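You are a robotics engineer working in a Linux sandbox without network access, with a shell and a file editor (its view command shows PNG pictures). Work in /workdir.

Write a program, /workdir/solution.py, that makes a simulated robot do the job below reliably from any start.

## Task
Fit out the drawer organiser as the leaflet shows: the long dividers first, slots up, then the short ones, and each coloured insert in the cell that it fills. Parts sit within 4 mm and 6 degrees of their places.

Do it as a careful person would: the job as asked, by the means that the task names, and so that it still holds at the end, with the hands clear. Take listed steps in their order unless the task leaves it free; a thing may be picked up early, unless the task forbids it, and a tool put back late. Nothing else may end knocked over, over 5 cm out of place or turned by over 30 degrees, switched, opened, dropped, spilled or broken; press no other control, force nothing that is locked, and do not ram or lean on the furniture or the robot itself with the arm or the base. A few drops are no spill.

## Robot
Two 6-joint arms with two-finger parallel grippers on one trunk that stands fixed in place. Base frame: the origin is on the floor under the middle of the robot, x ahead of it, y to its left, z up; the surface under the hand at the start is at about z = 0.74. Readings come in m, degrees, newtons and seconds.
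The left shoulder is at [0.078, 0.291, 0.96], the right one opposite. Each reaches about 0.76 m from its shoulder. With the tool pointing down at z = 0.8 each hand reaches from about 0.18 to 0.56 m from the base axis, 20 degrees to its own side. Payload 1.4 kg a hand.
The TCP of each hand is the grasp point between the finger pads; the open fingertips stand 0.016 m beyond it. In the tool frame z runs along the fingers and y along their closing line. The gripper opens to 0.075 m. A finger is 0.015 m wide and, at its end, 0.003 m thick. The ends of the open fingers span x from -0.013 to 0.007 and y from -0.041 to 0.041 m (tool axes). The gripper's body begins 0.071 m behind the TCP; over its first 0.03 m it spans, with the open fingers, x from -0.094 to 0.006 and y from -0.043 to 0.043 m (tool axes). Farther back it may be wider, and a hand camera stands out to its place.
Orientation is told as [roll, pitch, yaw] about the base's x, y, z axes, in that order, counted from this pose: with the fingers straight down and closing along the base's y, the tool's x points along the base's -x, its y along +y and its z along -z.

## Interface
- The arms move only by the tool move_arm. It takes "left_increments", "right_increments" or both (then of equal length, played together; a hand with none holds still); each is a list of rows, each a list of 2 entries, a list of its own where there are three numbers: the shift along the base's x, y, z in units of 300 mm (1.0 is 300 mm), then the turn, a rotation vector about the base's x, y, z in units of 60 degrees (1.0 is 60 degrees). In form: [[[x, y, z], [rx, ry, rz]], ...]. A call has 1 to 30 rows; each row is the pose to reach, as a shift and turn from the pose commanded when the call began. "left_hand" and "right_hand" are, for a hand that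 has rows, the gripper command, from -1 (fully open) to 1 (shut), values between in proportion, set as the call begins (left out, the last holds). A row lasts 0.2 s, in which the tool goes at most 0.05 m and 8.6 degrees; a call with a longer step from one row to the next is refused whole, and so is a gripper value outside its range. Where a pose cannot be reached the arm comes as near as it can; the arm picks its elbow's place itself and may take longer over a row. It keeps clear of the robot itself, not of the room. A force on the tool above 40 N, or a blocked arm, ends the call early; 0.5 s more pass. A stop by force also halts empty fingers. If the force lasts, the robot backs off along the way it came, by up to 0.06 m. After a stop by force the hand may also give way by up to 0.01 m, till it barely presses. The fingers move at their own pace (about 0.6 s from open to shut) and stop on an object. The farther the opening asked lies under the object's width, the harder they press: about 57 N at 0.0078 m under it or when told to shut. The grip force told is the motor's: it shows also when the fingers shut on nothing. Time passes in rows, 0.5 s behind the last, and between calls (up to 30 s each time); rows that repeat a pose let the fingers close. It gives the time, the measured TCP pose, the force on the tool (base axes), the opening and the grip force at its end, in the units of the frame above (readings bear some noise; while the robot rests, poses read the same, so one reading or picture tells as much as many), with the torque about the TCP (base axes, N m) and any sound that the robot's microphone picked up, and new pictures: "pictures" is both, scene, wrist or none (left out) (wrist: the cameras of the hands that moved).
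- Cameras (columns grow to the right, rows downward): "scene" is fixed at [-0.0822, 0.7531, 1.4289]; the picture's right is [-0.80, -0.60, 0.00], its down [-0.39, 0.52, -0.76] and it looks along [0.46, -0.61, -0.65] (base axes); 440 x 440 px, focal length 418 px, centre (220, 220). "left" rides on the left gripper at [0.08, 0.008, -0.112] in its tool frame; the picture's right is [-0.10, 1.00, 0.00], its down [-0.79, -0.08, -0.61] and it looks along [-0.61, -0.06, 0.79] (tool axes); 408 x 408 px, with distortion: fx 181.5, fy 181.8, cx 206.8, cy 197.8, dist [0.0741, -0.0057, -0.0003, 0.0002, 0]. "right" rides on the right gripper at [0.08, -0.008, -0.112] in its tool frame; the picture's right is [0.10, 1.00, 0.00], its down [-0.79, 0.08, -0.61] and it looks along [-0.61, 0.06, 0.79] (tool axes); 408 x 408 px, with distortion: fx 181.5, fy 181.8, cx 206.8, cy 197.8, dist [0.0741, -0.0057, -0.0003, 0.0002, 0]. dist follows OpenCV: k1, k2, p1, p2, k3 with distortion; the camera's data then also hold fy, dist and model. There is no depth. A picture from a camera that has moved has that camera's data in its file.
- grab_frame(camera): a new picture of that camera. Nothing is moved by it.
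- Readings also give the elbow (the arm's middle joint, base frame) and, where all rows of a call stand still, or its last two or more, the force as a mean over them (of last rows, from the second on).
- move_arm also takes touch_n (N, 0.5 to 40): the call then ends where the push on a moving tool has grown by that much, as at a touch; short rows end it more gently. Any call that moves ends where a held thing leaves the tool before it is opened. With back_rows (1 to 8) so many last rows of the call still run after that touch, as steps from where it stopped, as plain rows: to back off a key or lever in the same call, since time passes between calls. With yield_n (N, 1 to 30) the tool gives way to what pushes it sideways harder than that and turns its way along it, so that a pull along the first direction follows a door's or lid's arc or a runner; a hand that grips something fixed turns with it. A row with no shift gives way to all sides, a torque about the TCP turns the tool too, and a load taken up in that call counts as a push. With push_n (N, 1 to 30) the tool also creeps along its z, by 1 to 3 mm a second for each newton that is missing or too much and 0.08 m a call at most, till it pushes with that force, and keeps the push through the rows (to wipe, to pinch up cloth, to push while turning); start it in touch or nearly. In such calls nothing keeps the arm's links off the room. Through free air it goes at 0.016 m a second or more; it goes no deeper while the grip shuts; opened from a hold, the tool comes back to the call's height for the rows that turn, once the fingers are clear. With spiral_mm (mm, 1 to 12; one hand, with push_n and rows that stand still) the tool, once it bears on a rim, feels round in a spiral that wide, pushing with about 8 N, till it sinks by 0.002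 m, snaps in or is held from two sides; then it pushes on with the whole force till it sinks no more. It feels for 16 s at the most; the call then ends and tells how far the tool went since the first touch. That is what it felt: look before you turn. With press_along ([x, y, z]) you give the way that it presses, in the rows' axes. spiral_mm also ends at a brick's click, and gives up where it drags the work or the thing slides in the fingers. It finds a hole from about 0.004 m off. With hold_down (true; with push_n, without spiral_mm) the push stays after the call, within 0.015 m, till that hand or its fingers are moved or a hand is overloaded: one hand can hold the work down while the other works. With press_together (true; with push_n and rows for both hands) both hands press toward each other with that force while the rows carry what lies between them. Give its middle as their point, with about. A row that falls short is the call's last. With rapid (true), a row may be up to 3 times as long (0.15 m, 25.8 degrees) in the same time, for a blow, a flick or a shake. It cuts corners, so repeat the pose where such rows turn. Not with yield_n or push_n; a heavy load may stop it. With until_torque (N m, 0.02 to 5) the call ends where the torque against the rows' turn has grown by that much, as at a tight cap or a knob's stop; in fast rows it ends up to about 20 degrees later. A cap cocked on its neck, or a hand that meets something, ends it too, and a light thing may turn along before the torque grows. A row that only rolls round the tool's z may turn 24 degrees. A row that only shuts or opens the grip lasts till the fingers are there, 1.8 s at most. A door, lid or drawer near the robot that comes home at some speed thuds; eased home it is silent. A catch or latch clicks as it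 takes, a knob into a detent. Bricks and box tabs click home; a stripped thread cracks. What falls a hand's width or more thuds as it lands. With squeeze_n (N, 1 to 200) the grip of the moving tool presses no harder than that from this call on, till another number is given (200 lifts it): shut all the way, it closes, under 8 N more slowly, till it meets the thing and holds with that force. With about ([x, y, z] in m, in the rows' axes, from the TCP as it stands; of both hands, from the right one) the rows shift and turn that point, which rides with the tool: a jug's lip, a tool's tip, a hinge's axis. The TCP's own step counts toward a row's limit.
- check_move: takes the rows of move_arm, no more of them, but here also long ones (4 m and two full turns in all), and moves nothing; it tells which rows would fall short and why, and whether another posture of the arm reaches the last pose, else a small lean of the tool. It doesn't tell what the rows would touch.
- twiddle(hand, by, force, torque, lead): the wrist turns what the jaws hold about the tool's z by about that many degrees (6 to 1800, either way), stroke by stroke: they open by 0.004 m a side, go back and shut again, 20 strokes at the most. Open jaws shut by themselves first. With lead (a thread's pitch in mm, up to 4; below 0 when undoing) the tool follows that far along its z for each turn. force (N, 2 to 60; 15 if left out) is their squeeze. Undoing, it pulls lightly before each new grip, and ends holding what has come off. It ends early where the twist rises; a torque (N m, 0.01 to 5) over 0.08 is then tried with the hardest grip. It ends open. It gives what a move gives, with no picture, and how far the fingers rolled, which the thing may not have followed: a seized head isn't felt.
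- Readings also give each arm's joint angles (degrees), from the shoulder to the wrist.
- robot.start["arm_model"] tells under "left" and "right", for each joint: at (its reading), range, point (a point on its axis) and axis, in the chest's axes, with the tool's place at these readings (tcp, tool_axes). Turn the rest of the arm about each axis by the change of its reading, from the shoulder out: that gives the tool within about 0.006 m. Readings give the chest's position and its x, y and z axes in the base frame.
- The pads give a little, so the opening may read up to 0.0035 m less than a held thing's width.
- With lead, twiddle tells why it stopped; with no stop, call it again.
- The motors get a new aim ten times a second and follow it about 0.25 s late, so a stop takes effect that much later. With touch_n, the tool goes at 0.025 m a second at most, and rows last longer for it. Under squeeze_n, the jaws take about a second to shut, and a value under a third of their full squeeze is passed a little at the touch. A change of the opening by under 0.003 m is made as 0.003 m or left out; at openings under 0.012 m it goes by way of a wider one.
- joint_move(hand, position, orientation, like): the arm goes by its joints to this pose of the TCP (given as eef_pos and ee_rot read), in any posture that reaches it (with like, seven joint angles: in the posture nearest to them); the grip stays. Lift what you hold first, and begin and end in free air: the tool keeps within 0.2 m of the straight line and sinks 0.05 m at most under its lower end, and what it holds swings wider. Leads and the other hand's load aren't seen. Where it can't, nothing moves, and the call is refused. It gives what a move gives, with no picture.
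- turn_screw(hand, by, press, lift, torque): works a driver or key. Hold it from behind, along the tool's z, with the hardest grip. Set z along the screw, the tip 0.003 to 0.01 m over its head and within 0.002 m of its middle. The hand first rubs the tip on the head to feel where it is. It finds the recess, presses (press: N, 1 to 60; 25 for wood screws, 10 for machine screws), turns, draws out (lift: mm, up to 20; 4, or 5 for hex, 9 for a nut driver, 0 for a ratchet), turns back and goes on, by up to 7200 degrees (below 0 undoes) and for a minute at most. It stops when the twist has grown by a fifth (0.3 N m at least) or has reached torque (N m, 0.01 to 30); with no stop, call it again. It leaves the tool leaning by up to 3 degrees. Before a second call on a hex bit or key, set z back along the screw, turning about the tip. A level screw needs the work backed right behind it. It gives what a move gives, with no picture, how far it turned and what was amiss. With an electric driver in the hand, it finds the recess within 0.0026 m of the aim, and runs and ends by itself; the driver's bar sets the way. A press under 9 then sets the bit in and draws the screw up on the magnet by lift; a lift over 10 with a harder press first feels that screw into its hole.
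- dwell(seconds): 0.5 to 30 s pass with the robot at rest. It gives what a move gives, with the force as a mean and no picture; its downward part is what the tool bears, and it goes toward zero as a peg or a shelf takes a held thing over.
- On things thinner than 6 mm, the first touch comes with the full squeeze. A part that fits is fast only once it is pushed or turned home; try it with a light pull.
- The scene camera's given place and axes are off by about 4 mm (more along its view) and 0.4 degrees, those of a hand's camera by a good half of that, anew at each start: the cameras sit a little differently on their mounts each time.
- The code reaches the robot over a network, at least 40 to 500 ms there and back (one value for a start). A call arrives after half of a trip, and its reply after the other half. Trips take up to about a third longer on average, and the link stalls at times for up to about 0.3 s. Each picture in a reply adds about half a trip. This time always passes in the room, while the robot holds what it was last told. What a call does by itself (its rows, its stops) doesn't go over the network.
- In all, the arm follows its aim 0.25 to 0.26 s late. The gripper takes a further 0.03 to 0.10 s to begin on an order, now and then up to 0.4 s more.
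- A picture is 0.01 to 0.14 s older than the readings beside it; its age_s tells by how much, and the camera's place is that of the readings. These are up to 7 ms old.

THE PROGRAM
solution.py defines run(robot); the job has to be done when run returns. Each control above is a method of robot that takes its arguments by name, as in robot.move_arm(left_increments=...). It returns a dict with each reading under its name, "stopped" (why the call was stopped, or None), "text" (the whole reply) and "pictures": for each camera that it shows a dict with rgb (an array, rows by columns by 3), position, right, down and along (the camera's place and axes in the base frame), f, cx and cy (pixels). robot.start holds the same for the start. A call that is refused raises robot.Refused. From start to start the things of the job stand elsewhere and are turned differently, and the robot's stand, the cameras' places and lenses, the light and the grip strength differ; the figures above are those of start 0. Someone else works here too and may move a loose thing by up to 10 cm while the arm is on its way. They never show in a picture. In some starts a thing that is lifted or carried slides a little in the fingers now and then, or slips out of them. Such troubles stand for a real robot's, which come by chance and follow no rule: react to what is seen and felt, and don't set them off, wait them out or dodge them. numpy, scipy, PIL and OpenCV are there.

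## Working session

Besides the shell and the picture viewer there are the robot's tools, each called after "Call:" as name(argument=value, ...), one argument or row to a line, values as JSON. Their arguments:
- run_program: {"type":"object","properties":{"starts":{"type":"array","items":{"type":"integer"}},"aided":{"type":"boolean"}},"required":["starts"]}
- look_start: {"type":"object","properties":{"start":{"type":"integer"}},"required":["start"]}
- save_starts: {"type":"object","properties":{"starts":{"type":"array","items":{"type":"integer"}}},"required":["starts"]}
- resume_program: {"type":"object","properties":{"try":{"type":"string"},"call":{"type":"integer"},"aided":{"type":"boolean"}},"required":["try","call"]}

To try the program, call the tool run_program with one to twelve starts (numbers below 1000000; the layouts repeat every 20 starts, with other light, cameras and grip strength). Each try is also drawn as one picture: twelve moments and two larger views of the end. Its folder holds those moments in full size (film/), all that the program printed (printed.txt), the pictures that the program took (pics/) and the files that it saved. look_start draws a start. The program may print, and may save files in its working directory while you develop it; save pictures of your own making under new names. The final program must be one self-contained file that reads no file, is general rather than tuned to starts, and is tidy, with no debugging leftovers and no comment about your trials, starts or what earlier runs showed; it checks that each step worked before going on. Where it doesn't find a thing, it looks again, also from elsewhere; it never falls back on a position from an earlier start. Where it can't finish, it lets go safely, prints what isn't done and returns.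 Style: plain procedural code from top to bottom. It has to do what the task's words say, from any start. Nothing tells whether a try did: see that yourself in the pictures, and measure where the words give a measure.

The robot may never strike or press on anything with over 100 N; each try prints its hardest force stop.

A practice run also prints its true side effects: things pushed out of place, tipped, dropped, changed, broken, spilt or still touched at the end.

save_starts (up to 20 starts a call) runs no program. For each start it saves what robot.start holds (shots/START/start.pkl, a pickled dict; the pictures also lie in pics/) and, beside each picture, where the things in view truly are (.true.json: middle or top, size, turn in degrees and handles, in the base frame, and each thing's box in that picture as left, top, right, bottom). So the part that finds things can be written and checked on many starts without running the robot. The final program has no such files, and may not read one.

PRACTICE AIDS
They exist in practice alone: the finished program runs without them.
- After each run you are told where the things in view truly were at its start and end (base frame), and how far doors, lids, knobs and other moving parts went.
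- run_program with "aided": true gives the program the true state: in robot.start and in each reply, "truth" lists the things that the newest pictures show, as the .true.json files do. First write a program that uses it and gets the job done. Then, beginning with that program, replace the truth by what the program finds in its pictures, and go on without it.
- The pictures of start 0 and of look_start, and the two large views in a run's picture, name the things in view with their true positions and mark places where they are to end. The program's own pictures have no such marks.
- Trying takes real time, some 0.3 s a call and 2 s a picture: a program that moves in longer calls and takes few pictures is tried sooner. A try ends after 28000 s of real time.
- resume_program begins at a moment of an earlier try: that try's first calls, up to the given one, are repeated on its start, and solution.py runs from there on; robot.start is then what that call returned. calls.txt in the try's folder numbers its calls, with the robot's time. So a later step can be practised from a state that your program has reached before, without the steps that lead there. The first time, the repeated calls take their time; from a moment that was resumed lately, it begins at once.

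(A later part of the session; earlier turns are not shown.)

View /workdir/v/a.png

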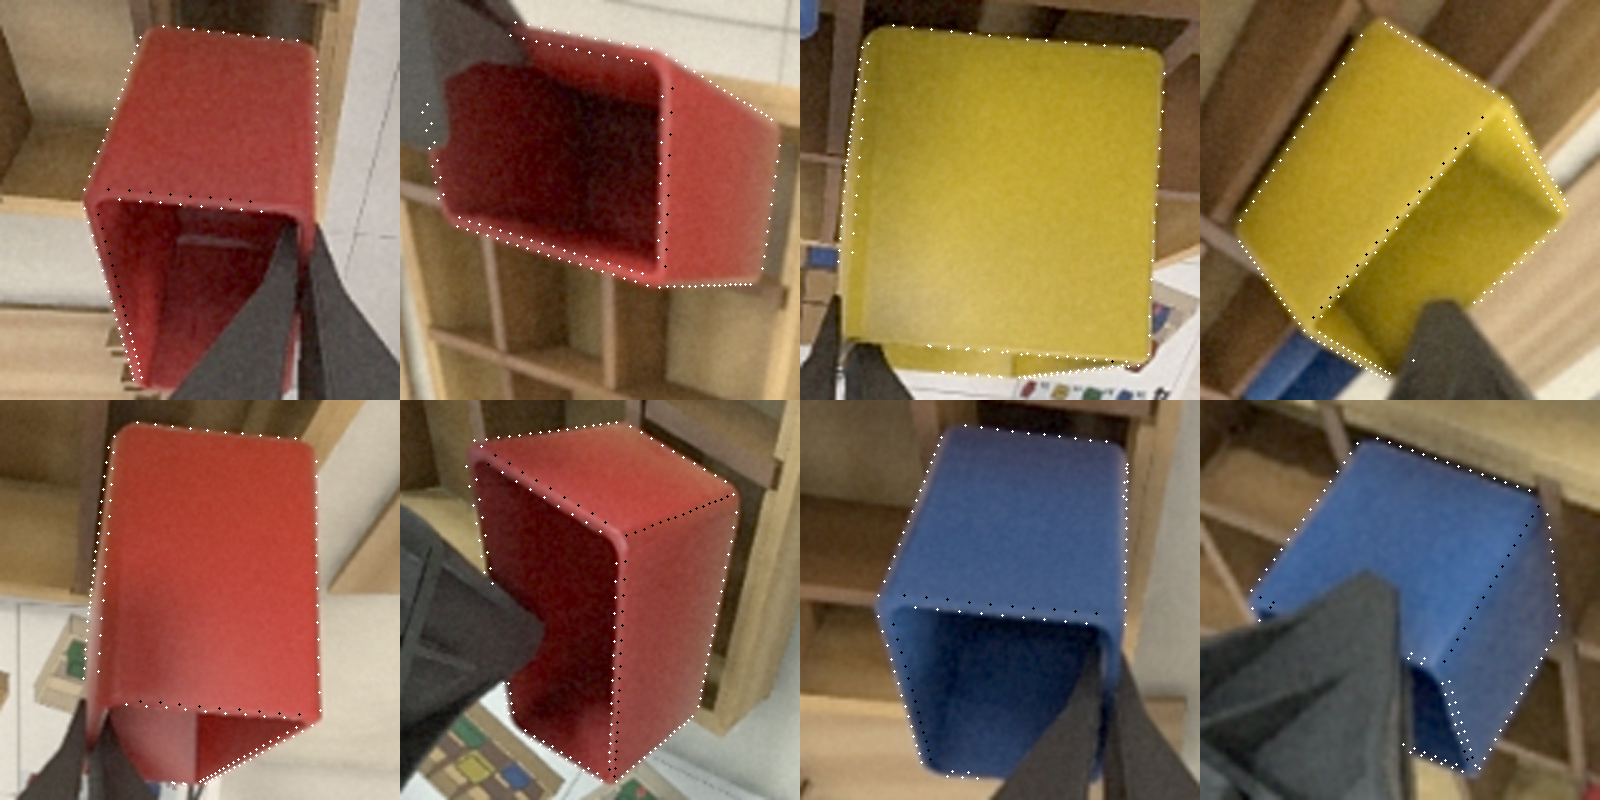

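```bash
cd /workdir && ls -la && wc -l src/*.py && cat build.py
```

```text
total 67508
drwxr-xr-x  9 agent agent     4096 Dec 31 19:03 .
drwxr-xr-x 22 root  root      4096 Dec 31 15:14 ..
-rw-r--r--  1 agent agent    18940 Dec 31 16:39 all_truth.txt
-rw-r--r--  1 agent agent      971 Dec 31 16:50 an1.py
-rw-r--r--  1 agent agent     1825 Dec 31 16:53 an2.py
-rw-r--r--  1 agent agent     2767 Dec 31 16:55 an3.py
-rw-r--r--  1 agent agent      311 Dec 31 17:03 build.py
-rw-r--r--  1 agent agent     1223 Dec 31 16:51 col.py
-rw-r--r--  1 agent agent    75080 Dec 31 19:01 core.py
-rw-r--r--  1 agent agent     2132 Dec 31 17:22 dbg.py
-rw-r--r--  1 agent agent     3651 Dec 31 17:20 dev_common.py
-rw-r--r--  1 agent agent     1070 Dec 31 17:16 dev_jit.py
-rw-r--r--  1 agent agent      599 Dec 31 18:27 dev_resume.py
-rw-r--r--  1 agent agent     1619 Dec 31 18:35 dev_run.py
-rw-r--r--  1 agent agent     1621 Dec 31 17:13 dev_settle.py
-rw-r--r--  1 agent agent      176 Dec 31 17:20 dev_survey.py
-rw-r--r--  1 agent agent     1870 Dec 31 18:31 dev_x.py
-rw-r--r--  1 agent agent     3751 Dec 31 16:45 explib.py
-rw-r--r--  1 agent agent 68761159 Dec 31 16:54 fits0.pkl
-rw-r--r--  1 agent agent     3119 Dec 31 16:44 ik.py
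-rw-r--r--  1 agent agent     1579 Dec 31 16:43 kin.py
-rw-r--r--  1 agent agent      877 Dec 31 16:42 mont.py
-rw-r--r--  1 agent agent      556 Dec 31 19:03 o1.txt
-rw-r--r--  1 agent agent      507 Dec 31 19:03 o2.txt
drwxr-xr-x  2 agent agent     4096 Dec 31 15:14 pics
drwxr-xr-x 27 agent agent     4096 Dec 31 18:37 runs
drwxr-xr-x 22 agent agent     4096 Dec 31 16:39 shots
-rw-r--r--  1 agent agent    79437 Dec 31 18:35 solution.py
drwxr-xr-x  2 agent agent     4096 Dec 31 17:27 src
drwxr-xr-x  2 agent agent     4096 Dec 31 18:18 src_ctx2
drwxr-xr-x  3 agent agent     4096 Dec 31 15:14 start0
-rw-r--r--  1 agent agent     1522 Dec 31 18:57 summ.py
-rw-r--r--  1 agent agent     2142 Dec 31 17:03 t1.py
-rw-r--r--  1 agent agent     1231 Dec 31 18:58 t10.py
-rw-r--r--  1 agent agent     1937 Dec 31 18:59 t11.py
-rw-r--r--  1 agent agent      932 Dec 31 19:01 t12.py
-rw-r--r--  1 agent agent      953 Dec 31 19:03 t13.py
-rw-r--r--  1 agent agent     1076 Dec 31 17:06 t2.py
-rw-r--r--  1 agent agent     2127 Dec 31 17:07 t3.py
-rw-r--r--  1 agent agent     1448 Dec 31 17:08 t4.py
-rw-r--r--  1 agent agent      834 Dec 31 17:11 t5.py
-rw-r--r--  1 agent agent     1049 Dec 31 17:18 t6.py
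-rw-r--r--  1 agent agent     1637 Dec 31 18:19 t7.py
-rw-r--r--  1 agent agent     1912 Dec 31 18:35 t8.py
-rw-r--r--  1 agent agent      608 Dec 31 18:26 t9.py
drwxr-xr-x  2 agent agent     4096 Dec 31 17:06 v
-rw-r--r--  1 agent agent     7210 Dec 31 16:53 vis0.py
  209 src/a_base.py
  138 src/b_shapes.py
  130 src/c_state.py
  218 src/d_vision.py
  105 src/e_body.py
  131 src/f_motion.py
  209 src/g_find.py
  155 src/h_plan.py
  298 src/i_work.py
 1593 total
import glob,sys
src=''.join(open(f).read() for f in sorted(glob.glob('src/*.py')))
open('core.py','w').write(src)
if len(sys.argv)>1 and sys.argv[1]=='final': open('solution.py','w').write(src.rstrip()+'\n')
elif len(sys.argv)>1: open('solution.py','w').write(src+''.join(open(f).read() for f in sys.argv[1:]))
```

```bash
cd /workdir && cat src/a_base.py src/b_shapes.py src/c_state.py
```

```text
"""Fit out the drawer organiser: long dividers, short dividers, then the coloured inserts.

The hand cameras see everything. Edge models of the parts are matched to each picture, and one
Kalman filter keeps the poses of the parts, the grips and the errors of both arms up to date.
Lengths are in metres, angles in degrees, poses are 4 x 4 matrices in the base frame.
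"""
from types import SimpleNamespace

import cv2
import numpy as np
from scipy.ndimage import gaussian_filter1d, maximum_filter1d
from scipy.optimize import linear_sum_assignment
from scipy.spatial.transform import Rotation

HANDS = ("left", "right")
OTHER = {"left": "right", "right": "left"}
SIDE = {"left": 1, "right": -1}
TABLE = 0.74


class Trouble(Exception):
    """A step did not work."""


# ---------------------------------------------------------------- poses

def shift(x=0.0, y=0.0, z=0.0):
    x, y, z = np.broadcast_arrays(x, y, z)
    pose = np.tile(np.eye(4), x.shape + (1, 1))
    pose[..., 0, 3], pose[..., 1, 3], pose[..., 2, 3] = x, y, z
    return pose


def turn(axis, degrees):
    angle = np.radians(degrees)
    i, j = {"x": (1, 2), "y": (2, 0), "z": (0, 1)}[axis]
    pose = np.tile(np.eye(4), np.shape(angle) + (1, 1))
    pose[..., i, i] = pose[..., j, j] = np.cos(angle)
    pose[..., j, i] = np.sin(angle)
    pose[..., i, j] = -np.sin(angle)
    return pose


def invert(pose):
    back = np.array(pose)
    back[..., :3, :3] = np.swapaxes(pose[..., :3, :3], -1, -2)
    back[..., :3, 3:] = -back[..., :3, :3] @ pose[..., :3, 3:]
    return back


def from_twist(twist):
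    """The pose for a shift and a rotation vector (radians)."""
    twist = np.asarray(twist, float)
    pose = shift(twist[..., 0], twist[..., 1], twist[..., 2])
    matrices = Rotation.from_rotvec(twist[..., 3:].reshape(-1, 3)).as_matrix()
    pose[..., :3, :3] = matrices.reshape(twist.shape[:-1] + (3, 3))
    return pose


def to_twist(pose):
    vectors = Rotation.from_matrix(pose[..., :3, :3].reshape(-1, 3, 3)).as_rotvec()
    return np.concatenate([pose[..., :3, 3], vectors.reshape(pose.shape[:-2] + (3,))], -1)


def carry(pose, points):
    return np.asarray(points) @ np.swapaxes(pose[..., :3, :3], -1, -2) + pose[..., None, :3, 3]


def heading(pose):
    return np.degrees(np.arctan2(pose[..., 1, 0], pose[..., 0, 0]))


def lean(pose):
    return np.degrees(np.arccos(np.clip(pose[..., 2, 2], -1, 1)))


def length(vectors):
    return np.linalg.norm(vectors, axis=-1)


def spread(mm, degrees):
    """Standard deviations of a twist."""
    return np.r_[np.broadcast_to(mm, 3) / 1000, np.radians(np.broadcast_to(degrees, 3))]


# ---------------------------------------------------------------- the arms

DOWN = turn("y", 180)
LOWEST = np.array([-148, -88, 28, -88, 2, -118])
HIGHEST = np.array([173, 118, 175, 88, 178, 118])
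HOME = np.array([0, 2, 105, 62, 90, 0])
UPPER_ARM, FOREARM, FOREARM_ANGLE = 0.264, 0.25224, 13.761
LINK_MASSES = ((1, 1.47), (2, 0.98), (3, 0.47), (4, 0.4), (5, 0.7))
DEAD_BAND = np.array([0.13, 0.65, 0.42, 0.45, 0.35, 0.24])
BACKLASH = np.array([0.16, 0.03, 0.03, 0.04, 0.07, 0.06])
LEADS = np.outer((-1, 1), DEAD_BAND + BACKLASH)
STILL = 0.08

# What is unknown about an arm: zero of each joint, shift and tilt of its foot, seat of its camera,
# sag of four joints for each N m, and what is left over in each joint at the present posture.
ZERO, FOOT, SEAT, SAG, REST = slice(0, 6), slice(6, 11), slice(11, 17), slice(17, 21), slice(21, 27)
ARM_GUESS = np.r_[np.zeros(10), -1.0, np.zeros(6), 0.02, 0.04, 0.55, 0.5, np.zeros(6)]
ARM_SPREAD = np.r_[1.5, 1.2, 1.2, 2.0, 2.5, 2.5, [0.0025] * 3, 0.5, 0.5,
                   spread([1.5, 1.5, 3], 0.3), 0.05, 0.08, 0.15, 0.25, [0.07] * 6]


def shoulder(hand):
    return np.array([0.06, 0.3 * SIDE[hand], 0.96])


def links(hand, q):
    """The frames at the six joints and at the TCP."""
    side = SIDE[hand]
    frames = [shift(*shoulder(hand)) @ turn("z", -side * q[..., 0])]
    frames.append(frames[-1] @ shift(0.02) @ turn("y", q[..., 1]))
    frames.append(frames[-1] @ shift(z=UPPER_ARM) @ turn("y", q[..., 2] - 90))
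    frames.append(frames[-1] @ shift(0.245, 0, 0.06) @ turn("y", q[..., 3] - 90))
    frames.append(frames[-1] @ shift(z=-0.074) @ turn("x", side * (q[..., 4] - 90)))
    frames.append(frames[-1] @ turn("z", side * q[..., 5]))
    frames.append(frames[-1] @ shift(-0.044, 0, -0.1663) @ DOWN)
    return frames


def tool_pose(hand, q):
    return links(hand, q)[-1]


def joints_for(hand, pose):
    """Joint angles for tool poses; NaN where they are too far away."""
    side = SIDE[hand]
    wrist = pose[..., :3, 3] - 0.044 * pose[..., :3, 0] - 0.1663 * pose[..., :3, 2] - shoulder(hand)
    bearing = np.degrees(np.arctan2(wrist[..., 1], wrist[..., 0]))
    local = turn("z", -bearing) @ pose
    pitch = np.arctan2(-local[..., 0, 2], -local[..., 2, 2])
    out = length(wrist[..., :2]) - 0.02 + 0.074 * np.sin(pitch)
    up = wrist[..., 2] + 0.074 * np.cos(pitch)
    span = np.hypot(out, up)
    with np.errstate(invalid="ignore"):
        inner = np.arccos((UPPER_ARM ** 2 + span ** 2 - FOREARM ** 2) / (2 * UPPER_ARM * span))
        elbow = np.arccos((UPPER_ARM ** 2 + FOREARM ** 2 - span ** 2) / (2 * UPPER_ARM * FOREARM))
    q2 = 90 - np.degrees(np.arctan2(up, out) + inner)
    q3 = 180 + FOREARM_ANGLE - np.degrees(elbow)
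    left_over = turn("y", -np.degrees(pitch)) @ local @ DOWN
    q5 = np.degrees(np.arctan2(-left_over[..., 1, 2], left_over[..., 2, 2]))
    q6 = np.degrees(np.arctan2(-left_over[..., 0, 1], left_over[..., 0, 0]))
    return np.stack([-side * bearing, q2, q3, np.degrees(pitch) - q2 - q3 + 180, 90 + side * q5, side * q6], -1)


def room_in_joints(q):
    """How many degrees the joint nearest to its end has left."""
    return np.nan_to_num(np.minimum(q - LOWEST, HIGHEST - q).min(-1), nan=-90.0)


def gravity_torques(hand, q):
    """The weight's torque on the second to fifth joint."""
    frames = links(hand, q)
    at = [frame[..., :3, 3] for frame in frames]
    centres = {j: (at[j] + at[j + 1]) / 2 for j in (1, 2, 3)}
    centres[4], centres[5] = at[4], at[5] - 0.07 * frames[5][..., :3, 2]
    torques = []
    for j in range(1, 5):
        axis = frames[j][..., :3, 1] if j < 4 else SIDE[hand] * frames[j][..., :3, 0]
        moment = sum(mass * (centres[k] - at[j]) for k, mass in LINK_MASSES if k >= j)
        torques.append((np.cross(moment, [0, 0, -9.81]) * axis).sum(-1))
    return np.stack(torques, -1)


def joint_errors(hand, q, errors):
    total = errors[..., ZERO] + errors[..., REST] + 0 * q
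    total[..., 1:5] += errors[..., SAG] * gravity_torques(hand, q)
    return total


def foot_error(hand, errors):
    foot = np.moveaxis(errors[..., FOOT], -1, 0)
    at = shift(*shoulder(hand))
    return at @ shift(*foot[:3]) @ turn("x", foot[3]) @ turn("y", foot[4]) @ invert(at)


def true_pose(hand, q, errors):
    """Where the tool truly is when the motors stand at q."""
    return foot_error(hand, errors) @ tool_pose(hand, q + joint_errors(hand, q, errors))


def motors_for(hand, pose, errors):
    """Where the motors have to stand for the tool to be truly at this pose."""
    q = joints_for(hand, invert(foot_error(hand, errors)) @ pose)
    return q - joint_errors(hand, q, errors)


def reading_pose(reply, hand):
    pose = shift(*reply[hand + "_eef_pos"])
    pose[:3, :3] = Rotation.from_euler("xyz", reply[hand + "_ee_rot"], degrees=True).as_matrix()
    return pose @ DOWN


def joints_of(reply, hand):
    """The pose is read more finely than the joints; near a straight elbow the joints' own readings are better."""
    told, q = np.delete(reply[hand + "_joint angles"], 2), joints_for(hand, reading_pose(reply, hand))
    return q if np.abs(q - told).max() < 0.25 else told


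def picture_pose(picture):
    pose = shift(*picture["position"])
    u, _, v = np.linalg.svd(np.array([picture["right"], picture["down"], picture["along"]]).T)
    pose[:3, :3] = u @ v
    return pose


# ---------------------------------------------------------------- the parts (sizes in mm)

CASE = dict(outer=(165, 120), inner=(155, 110), top=58, floor=8, feet=1.7, groove=3.35, mouth=5.3, lead=5, depth=4)
SHORT_PLACES = (-100, -29, 56)
LONG_PLACES = (-56, 19)
DIVIDER = dict(long=158, short=113, height=25, thickness=3, slot=3.35, mouth=5.3, lead=5, bottom=0, corner=2)
RACK = dict(half=(165, 120), top=9, clip_in=28, clip_length=10, clip_gap=4, clip_width=6, clip_top=25)
RACK_ROWS = (("long", 96), ("long", 48), ("short", 0), ("short", -48), ("short", -96))
INSERT = dict(height=34, wall=2.6, round=4, foot=3.5, grow=0)
INSERTS = {"red": ((24.5, 42.5), (-129, 66)), "blue": ((31, 24), (-64.5, -84.5)),
           "yellow": ((38, 33), (13.5, -18.5)), "green": ((46.5, 24), (107, -84.5))}
CORNERS = np.array([(-1, -1), (1, -1), (1, 1), (-1, 1)])


def make_shape(edges, boxes, hull, colour):
    """Weighted points along the edges, the boxes that hide them, and fewer boxes to keep clear of.

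    A rounded edge is given by the axis of its rounding and by the bulge from there to its crest.
    """
    bulges = np.array([edge[3] if len(edge) > 3 else (0, 0, 0) for edge in edges]) / 1000
    ends = np.array([edge[:2] for edge in edges], float) / 1000
    along = ends[:, 1] - ends[:, 0]
    counts = np.maximum(1, np.round(length(along) / 0.004)).astype(int)
    index = np.repeat(np.arange(len(edges)), counts)
    part = np.concatenate([(np.arange(n) + 0.5) / n for n in counts])
    boxes, hull = (np.sort(np.array(some, float), 1) / 1000 for some in (boxes, hull))
    bounds = np.array([boxes[:, 0].min(0), boxes[:, 1].max(0)])
    ticks = [np.linspace(low + 0.003, high - 0.003, 1 + round((high - low) / 0.025)) for low, high in bounds.T]
    return SimpleNamespace(points=ends[index, 0] + part[:, None] * along[index], edge=index, colour=colour,
                           tangents=(along / length(along)[:, None])[index], boxes=boxes, hull=hull, bounds=bounds,
                           weights=np.array([edge[2] for edge in edges])[index], bulges=bulges[index],
                           skin=np.stack(np.meshgrid(*ticks), -1).reshape(-1, 3))


def outline(half, z, weight, trim=0):
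    """The four sides of a level rectangle."""
    edges = []
    for a, b in zip(CORNERS, np.roll(CORNERS, -1, 0)):
        cut = trim * (b - a) / 2
        edges.append(((*(a * half + cut), z), (*(b * half - cut), z), weight))
    return edges


def uprights(half, low, high, weight):
    return [((*corner, low), (*corner, high), weight) for corner in CORNERS * half]


def case_shape():
    c = SimpleNamespace(**CASE)
    edges = (outline(c.outer, c.top, 1) + outline(c.outer, c.feet, 0.5) + uprights(c.outer, c.feet, c.top, 1)
             + uprights(c.inner, c.floor, c.top, 0.3))
    boxes = [((-c.outer[0], -c.outer[1], c.feet), (*c.outer, c.floor))]
    hull = list(boxes)
    for axis, grooves in ((0, SHORT_PLACES), (1, LONG_PLACES)):
        face, back, neck = c.inner[1 - axis], c.outer[1 - axis], c.top - c.lead
        for side in (-1, 1):
            def at(along, across, z):
                return (along, side * across, z) if axis == 0 else (side * across, along, z)
            boxes.append((at(-c.outer[axis], face + c.depth, c.feet), at(c.outer[axis], back, c.top)))
            hull.append((at(-c.outer[axis], face, c.feet), at(c.outer[axis], back, c.top)))
            stops = (-c.inner[axis], *grooves, c.inner[axis])
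            for a, b in zip(stops, stops[1:]):
                narrow = (a + c.groove * (a in grooves), b - c.groove * (b in grooves))
                wide = (a + c.mouth * (a in grooves), b - c.mouth * (b in grooves))
                boxes.append((at(narrow[0], face, c.feet), at(narrow[1], back, neck)))
                boxes.append((at(wide[0], face, c.feet), at(wide[1], back, c.top)))
                edges.append((at(wide[0], face, c.top), at(wide[1], face, c.top), 0.7))
                edges.append((at(narrow[0], face, c.floor), at(narrow[1], face, c.floor), 0.2))
            for middle in grooves:
                for lip in (-1, 1):
                    flank, mouth = middle + lip * c.groove, middle + lip * c.mouth
                    edges.append((at(flank, face, c.floor), at(flank, face, neck), 0.8))
                    edges.append((at(flank, face + c.depth, c.floor), at(flank, face + c.depth, neck), 0.3))
                    edges.append((at(mouth, face, c.top), at(mouth, face + c.depth, c.top), 0.3))
    return make_shape(edges, boxes, hull, "wood")


def divider_shape(kind):
    d = SimpleNamespace(**DIVIDER)
    half, top = DIVIDER[kind], d.height
    slots, up = (SHORT_PLACES, 1) if kind == "long" else (LONG_PLACES, -1)
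    path = [(half - d.corner, top), (half, top - d.corner), (half, d.corner - top), (half - d.corner, -top)]
    path += [(-x, z) for x, z in path[::-1]]
    for middle in slots:
        flank = [(d.mouth, top), (d.slot, top - d.lead), (d.slot, d.bottom)]
        path += [(middle - x, z) for x, z in flank] + [(middle + x, z) for x, z in flank[::-1]]
    edges = []
    for (xa, za), (xb, zb) in zip(path, path[1:] + path[:1]):
        weight = 1 if np.hypot(xb - xa, zb - za) > 10 else 0.3
        edges += [((xa, y, up * za), (xb, y, up * zb), weight) for y in (-d.thickness, d.thickness)]
        edges.append(((xa, -d.thickness, up * za), (xa, d.thickness, up * za), 0.3))
    boxes = [((-half, -d.thickness, up * (d.corner - top)), (half, d.thickness, up * d.bottom)),
             ((d.corner - half, -d.thickness, -up * top), (half - d.corner, d.thickness, up * d.bottom))]
    stops = (-half, *slots, half)
    for a, b in zip(stops, stops[1:]):
        for in_slot, at_end, z in ((d.slot, 0, top - d.lead), (d.mouth, d.corner, top)):
            boxes.append(((a + (in_slot if a in slots else at_end), -d.thickness, 0),
                          (b - (in_slot if b in slots else at_end), d.thickness, up * z)))
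    return make_shape(edges, boxes, [((-half, -d.thickness, -top), (half, d.thickness, top))], "wood")


def rack_shape():
    r = SimpleNamespace(**RACK)
    edges = outline(r.half, r.top, 1) + outline(r.half, 0, 0.5) + uprights(r.half, 0, r.top, 0.5)
    boxes = [((-r.half[0], -r.half[1], 0), (*r.half, r.top))]
    for kind, y in RACK_ROWS:
        for end, side in CORNERS:
            x = end * (DIVIDER[kind] - r.clip_in)
            boxes.append(((x - r.clip_length, y + side * r.clip_gap, r.top),
                          (x + r.clip_length, y + side * (r.clip_gap + r.clip_width), r.clip_top)))
    return make_shape(edges, boxes, boxes[:1], "wood")


def insert_shape(colour):
    i = SimpleNamespace(**INSERT)
    outer = np.array(INSERTS[colour][0]) + i.grow
    inner, square, waist = outer - i.wall, outer - 0.3 * i.round, i.foot - i.height
    edges = outline(outer, i.height, 1, i.round) + outline(inner, i.height, 1, i.round - 1)
    edges += [(*edge, i.foot * np.array([*way, -1]) / np.sqrt(2))
              for edge, way in zip(outline(outer - i.foot, waist, 1, 1), ((0, -1), (1, 0), (0, 1), (-1, 0)))]
    edges += [(*edge, i.round * np.array([*way, 0]) / np.sqrt(2))
              for edge, way in zip(uprights(outer - i.round, waist, i.height, 0.7), CORNERS)]
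    boxes = [((*(0.6 * i.foot - outer), -i.height), (*(outer - 0.6 * i.foot), waist))]
    for side in (-1, 1):
        boxes.append(((side * inner[0], -square[1], waist), (side * square[0], square[1], i.height)))
        boxes.append(((-square[0], side * inner[1], waist), (square[0], side * square[1], i.height)))
    return make_shape(edges, boxes, boxes, colour)


def seat_pose(kind, place=None):
    """The pose of a part in the case."""
    if kind == "long":
        return shift(0, place / 1000, (CASE["floor"] + DIVIDER["height"]) / 1000)
    if kind == "short":
        return shift(place / 1000, 0, (CASE["floor"] + DIVIDER["height"]) / 1000) @ turn("z", 90)
    return shift(*np.array([*INSERTS[kind][1], CASE["floor"] + INSERT["height"]]) / 1000)


# ---------------------------------------------------------------- what is known

TABLE_TOP = ((0.1, -1.0, 0.5), (1.2, 1.0, TABLE))
SLAB = ((-0.2, -0.46, 0.79), (0.164, 0.46, 0.91))
LEAFLET = ((0, -0.26, 0), (0.2, 0.26, 0.33))
MAST = ((-0.07, -0.04, 0.8), (0.02, 0.04, 1.6))


def new_world(robot):
    w = SimpleNamespace(robot=robot, reply=robot.start, things=[], arms={}, tables={}, pulled=0.0, random=np.random.default_rng(0),
                        mean=np.tile(ARM_GUESS, 2), cov=np.diag(np.tile(ARM_SPREAD, 2) ** 2),
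                        furniture=[(np.eye(4), np.array([box])) for box in (TABLE_TOP, SLAB, MAST)])
    for i, hand in enumerate(HANDS):
        pose = reading_pose(robot.start, hand)
        q = joints_for(hand, pose)
        w.arms[hand] = SimpleNamespace(
            q=q, slack=np.zeros(6), aim=q.copy(), leads=LEADS.copy(), visited=[], shunned=np.zeros((0, 6)),
            opening=robot.start[hand + "_opening"], lens=robot.start["pictures"][hand],
            mount=invert(pose) @ picture_pose(robot.start["pictures"][hand]),
            slot=slice(i * len(ARM_GUESS), (i + 1) * len(ARM_GUESS)))
    w.case, w.rack = add_thing(w, "case", case_shape()), add_thing(w, "rack", rack_shape())
    w.dividers = [add_thing(w, kind, divider_shape(kind)) for kind, _ in RACK_ROWS]
    w.inserts = [add_thing(w, colour, insert_shape(colour)) for colour in INSERTS]
    w.kinds = {kind: [part for part in w.things if part.name == kind] for kind in ("long", "short", *INSERTS)}
    w.seats = [SimpleNamespace(kind=kind, goals=[seat_pose(kind, place)])
               for kind, places in (("long", LONG_PLACES), ("short", SHORT_PLACES)) for place in places]
    w.seats += [SimpleNamespace(kind=colour, goals=[seat_pose(colour), seat_pose(colour) @ turn("z", 180)]) for colour in INSERTS]
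    for divider, (_, y) in zip(w.dividers, RACK_ROWS):
        pose = shift(0, y / 1000, (RACK["top"] + DIVIDER["height"]) / 1000)
        put(w, divider, pose, doubt_about(spread([1, 0.5, 0.1], [1, 0.05, 0.2])), w.rack)
    return w


def add_thing(w, name, shape):
    """A thing's pose counts from its parent: the base (None), a hand or another thing."""
    thing = SimpleNamespace(name=name, shape=shape, pose=None, parent=None, votes=0,
                            slot=slice(len(w.mean), len(w.mean) + 6))
    w.mean = np.r_[w.mean, np.zeros(6)]
    w.cov = np.pad(w.cov, (0, 6))
    w.things.append(thing)
    return thing


def doubt_about(deviations, frame=np.eye(4)):
    """The covariance of a thing's twist, for deviations along and about the axes of a frame on it."""
    slopes = to_twist(frame @ from_twist(1e-5 * np.eye(6)) @ invert(frame)).T / 1e-5
    return slopes @ np.diag(deviations ** 2) @ slopes.T


def put(w, thing, pose, doubt, parent=None):
    """Forget what was known of a thing's pose."""
    thing.pose, thing.parent = pose, parent
    w.mean[thing.slot] = 0
    w.cov[thing.slot] = w.cov[:, thing.slot] = 0
    w.cov[thing.slot, thing.slot] = doubt


def loosen(w, thing, doubt):
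    w.cov[thing.slot, thing.slot] += doubt


def pose_of(w, what, state=None):
    """The best guess for a thing or for a hand's tool, or the poses for a stack of states."""
    state = w.mean if state is None else state
    if what is None:
        return np.eye(4)
    if isinstance(what, str):
        arm = w.arms[what]
        return true_pose(what, arm.q + arm.slack, state[..., arm.slot])
    return pose_of(w, what.parent, state) @ what.pose @ from_twist(state[..., what.slot])


def camera_pose(w, hand, state=None):
    state = w.mean if state is None else state
    arm = w.arms[hand]
    return pose_of(w, hand, state) @ arm.mount @ from_twist(state[..., arm.slot][..., SEAT])


def is_held(thing):
    return isinstance(thing.parent, str)


def is_found(thing):
    return thing.pose is not None and (thing.parent is None or is_held(thing) or is_found(thing.parent))


def within(w, thing, frame):
    return invert(pose_of(w, frame)) @ pose_of(w, thing)


def hand_down(w, thing, parent, doubt):
    """The thing stays where it is, but from now on it goes with another parent."""
    put(w, thing, within(w, thing, parent), doubt, parent)


def children(w, parent):
    return [thing for thing in w.things if thing.parent is parent or is_held(thing) and thing.parent == parent]


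def note_joints(w, hand, q):
    """The arm has moved: the part of its error that no model explains is drawn anew."""
    arm = w.arms[hand]
    keep = 0.45 * np.exp(-np.abs(q - arm.q).max() / 30)
    arm.q, arm.slack = q, -BACKLASH * np.tanh((arm.aim - q) / 0.15)
    rest = np.arange(len(w.mean))[arm.slot][REST]
    w.mean[rest] *= keep
    w.cov[rest] *= keep
    w.cov[:, rest] *= keep
    w.cov[rest, rest] += (1 - keep ** 2) * ARM_SPREAD[REST] ** 2


def sight(w, hand, thing):
    """The thing's pose from a camera, and how that pose turns on each number of the state."""
    states = w.mean + np.vstack([np.zeros(len(w.mean)), 1e-5 * np.eye(len(w.mean))])
    poses = invert(camera_pose(w, hand, states)) @ pose_of(w, thing, states)
    return poses[0], to_twist(invert(poses[0]) @ poses[1:]).T / 1e-5


def learn(w, hand, thing, match):
    """One iterated Kalman update with a thing's pose as a camera saw it."""
    before = w.mean.copy()
    for _ in range(3):
        pose, slopes = sight(w, hand, thing)
        step = to_twist(invert(pose) @ match.pose) + slopes @ (w.mean - before)
        gain = w.cov @ slopes.T @ np.linalg.inv(np.eye(6) + match.information @ slopes @ w.cov @ slopes.T)
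        w.mean = before + gain @ (match.information @ step + match.pull)
    w.cov -= gain @ match.information @ slopes @ w.cov
    w.cov = (w.cov + w.cov.T) / 2
```

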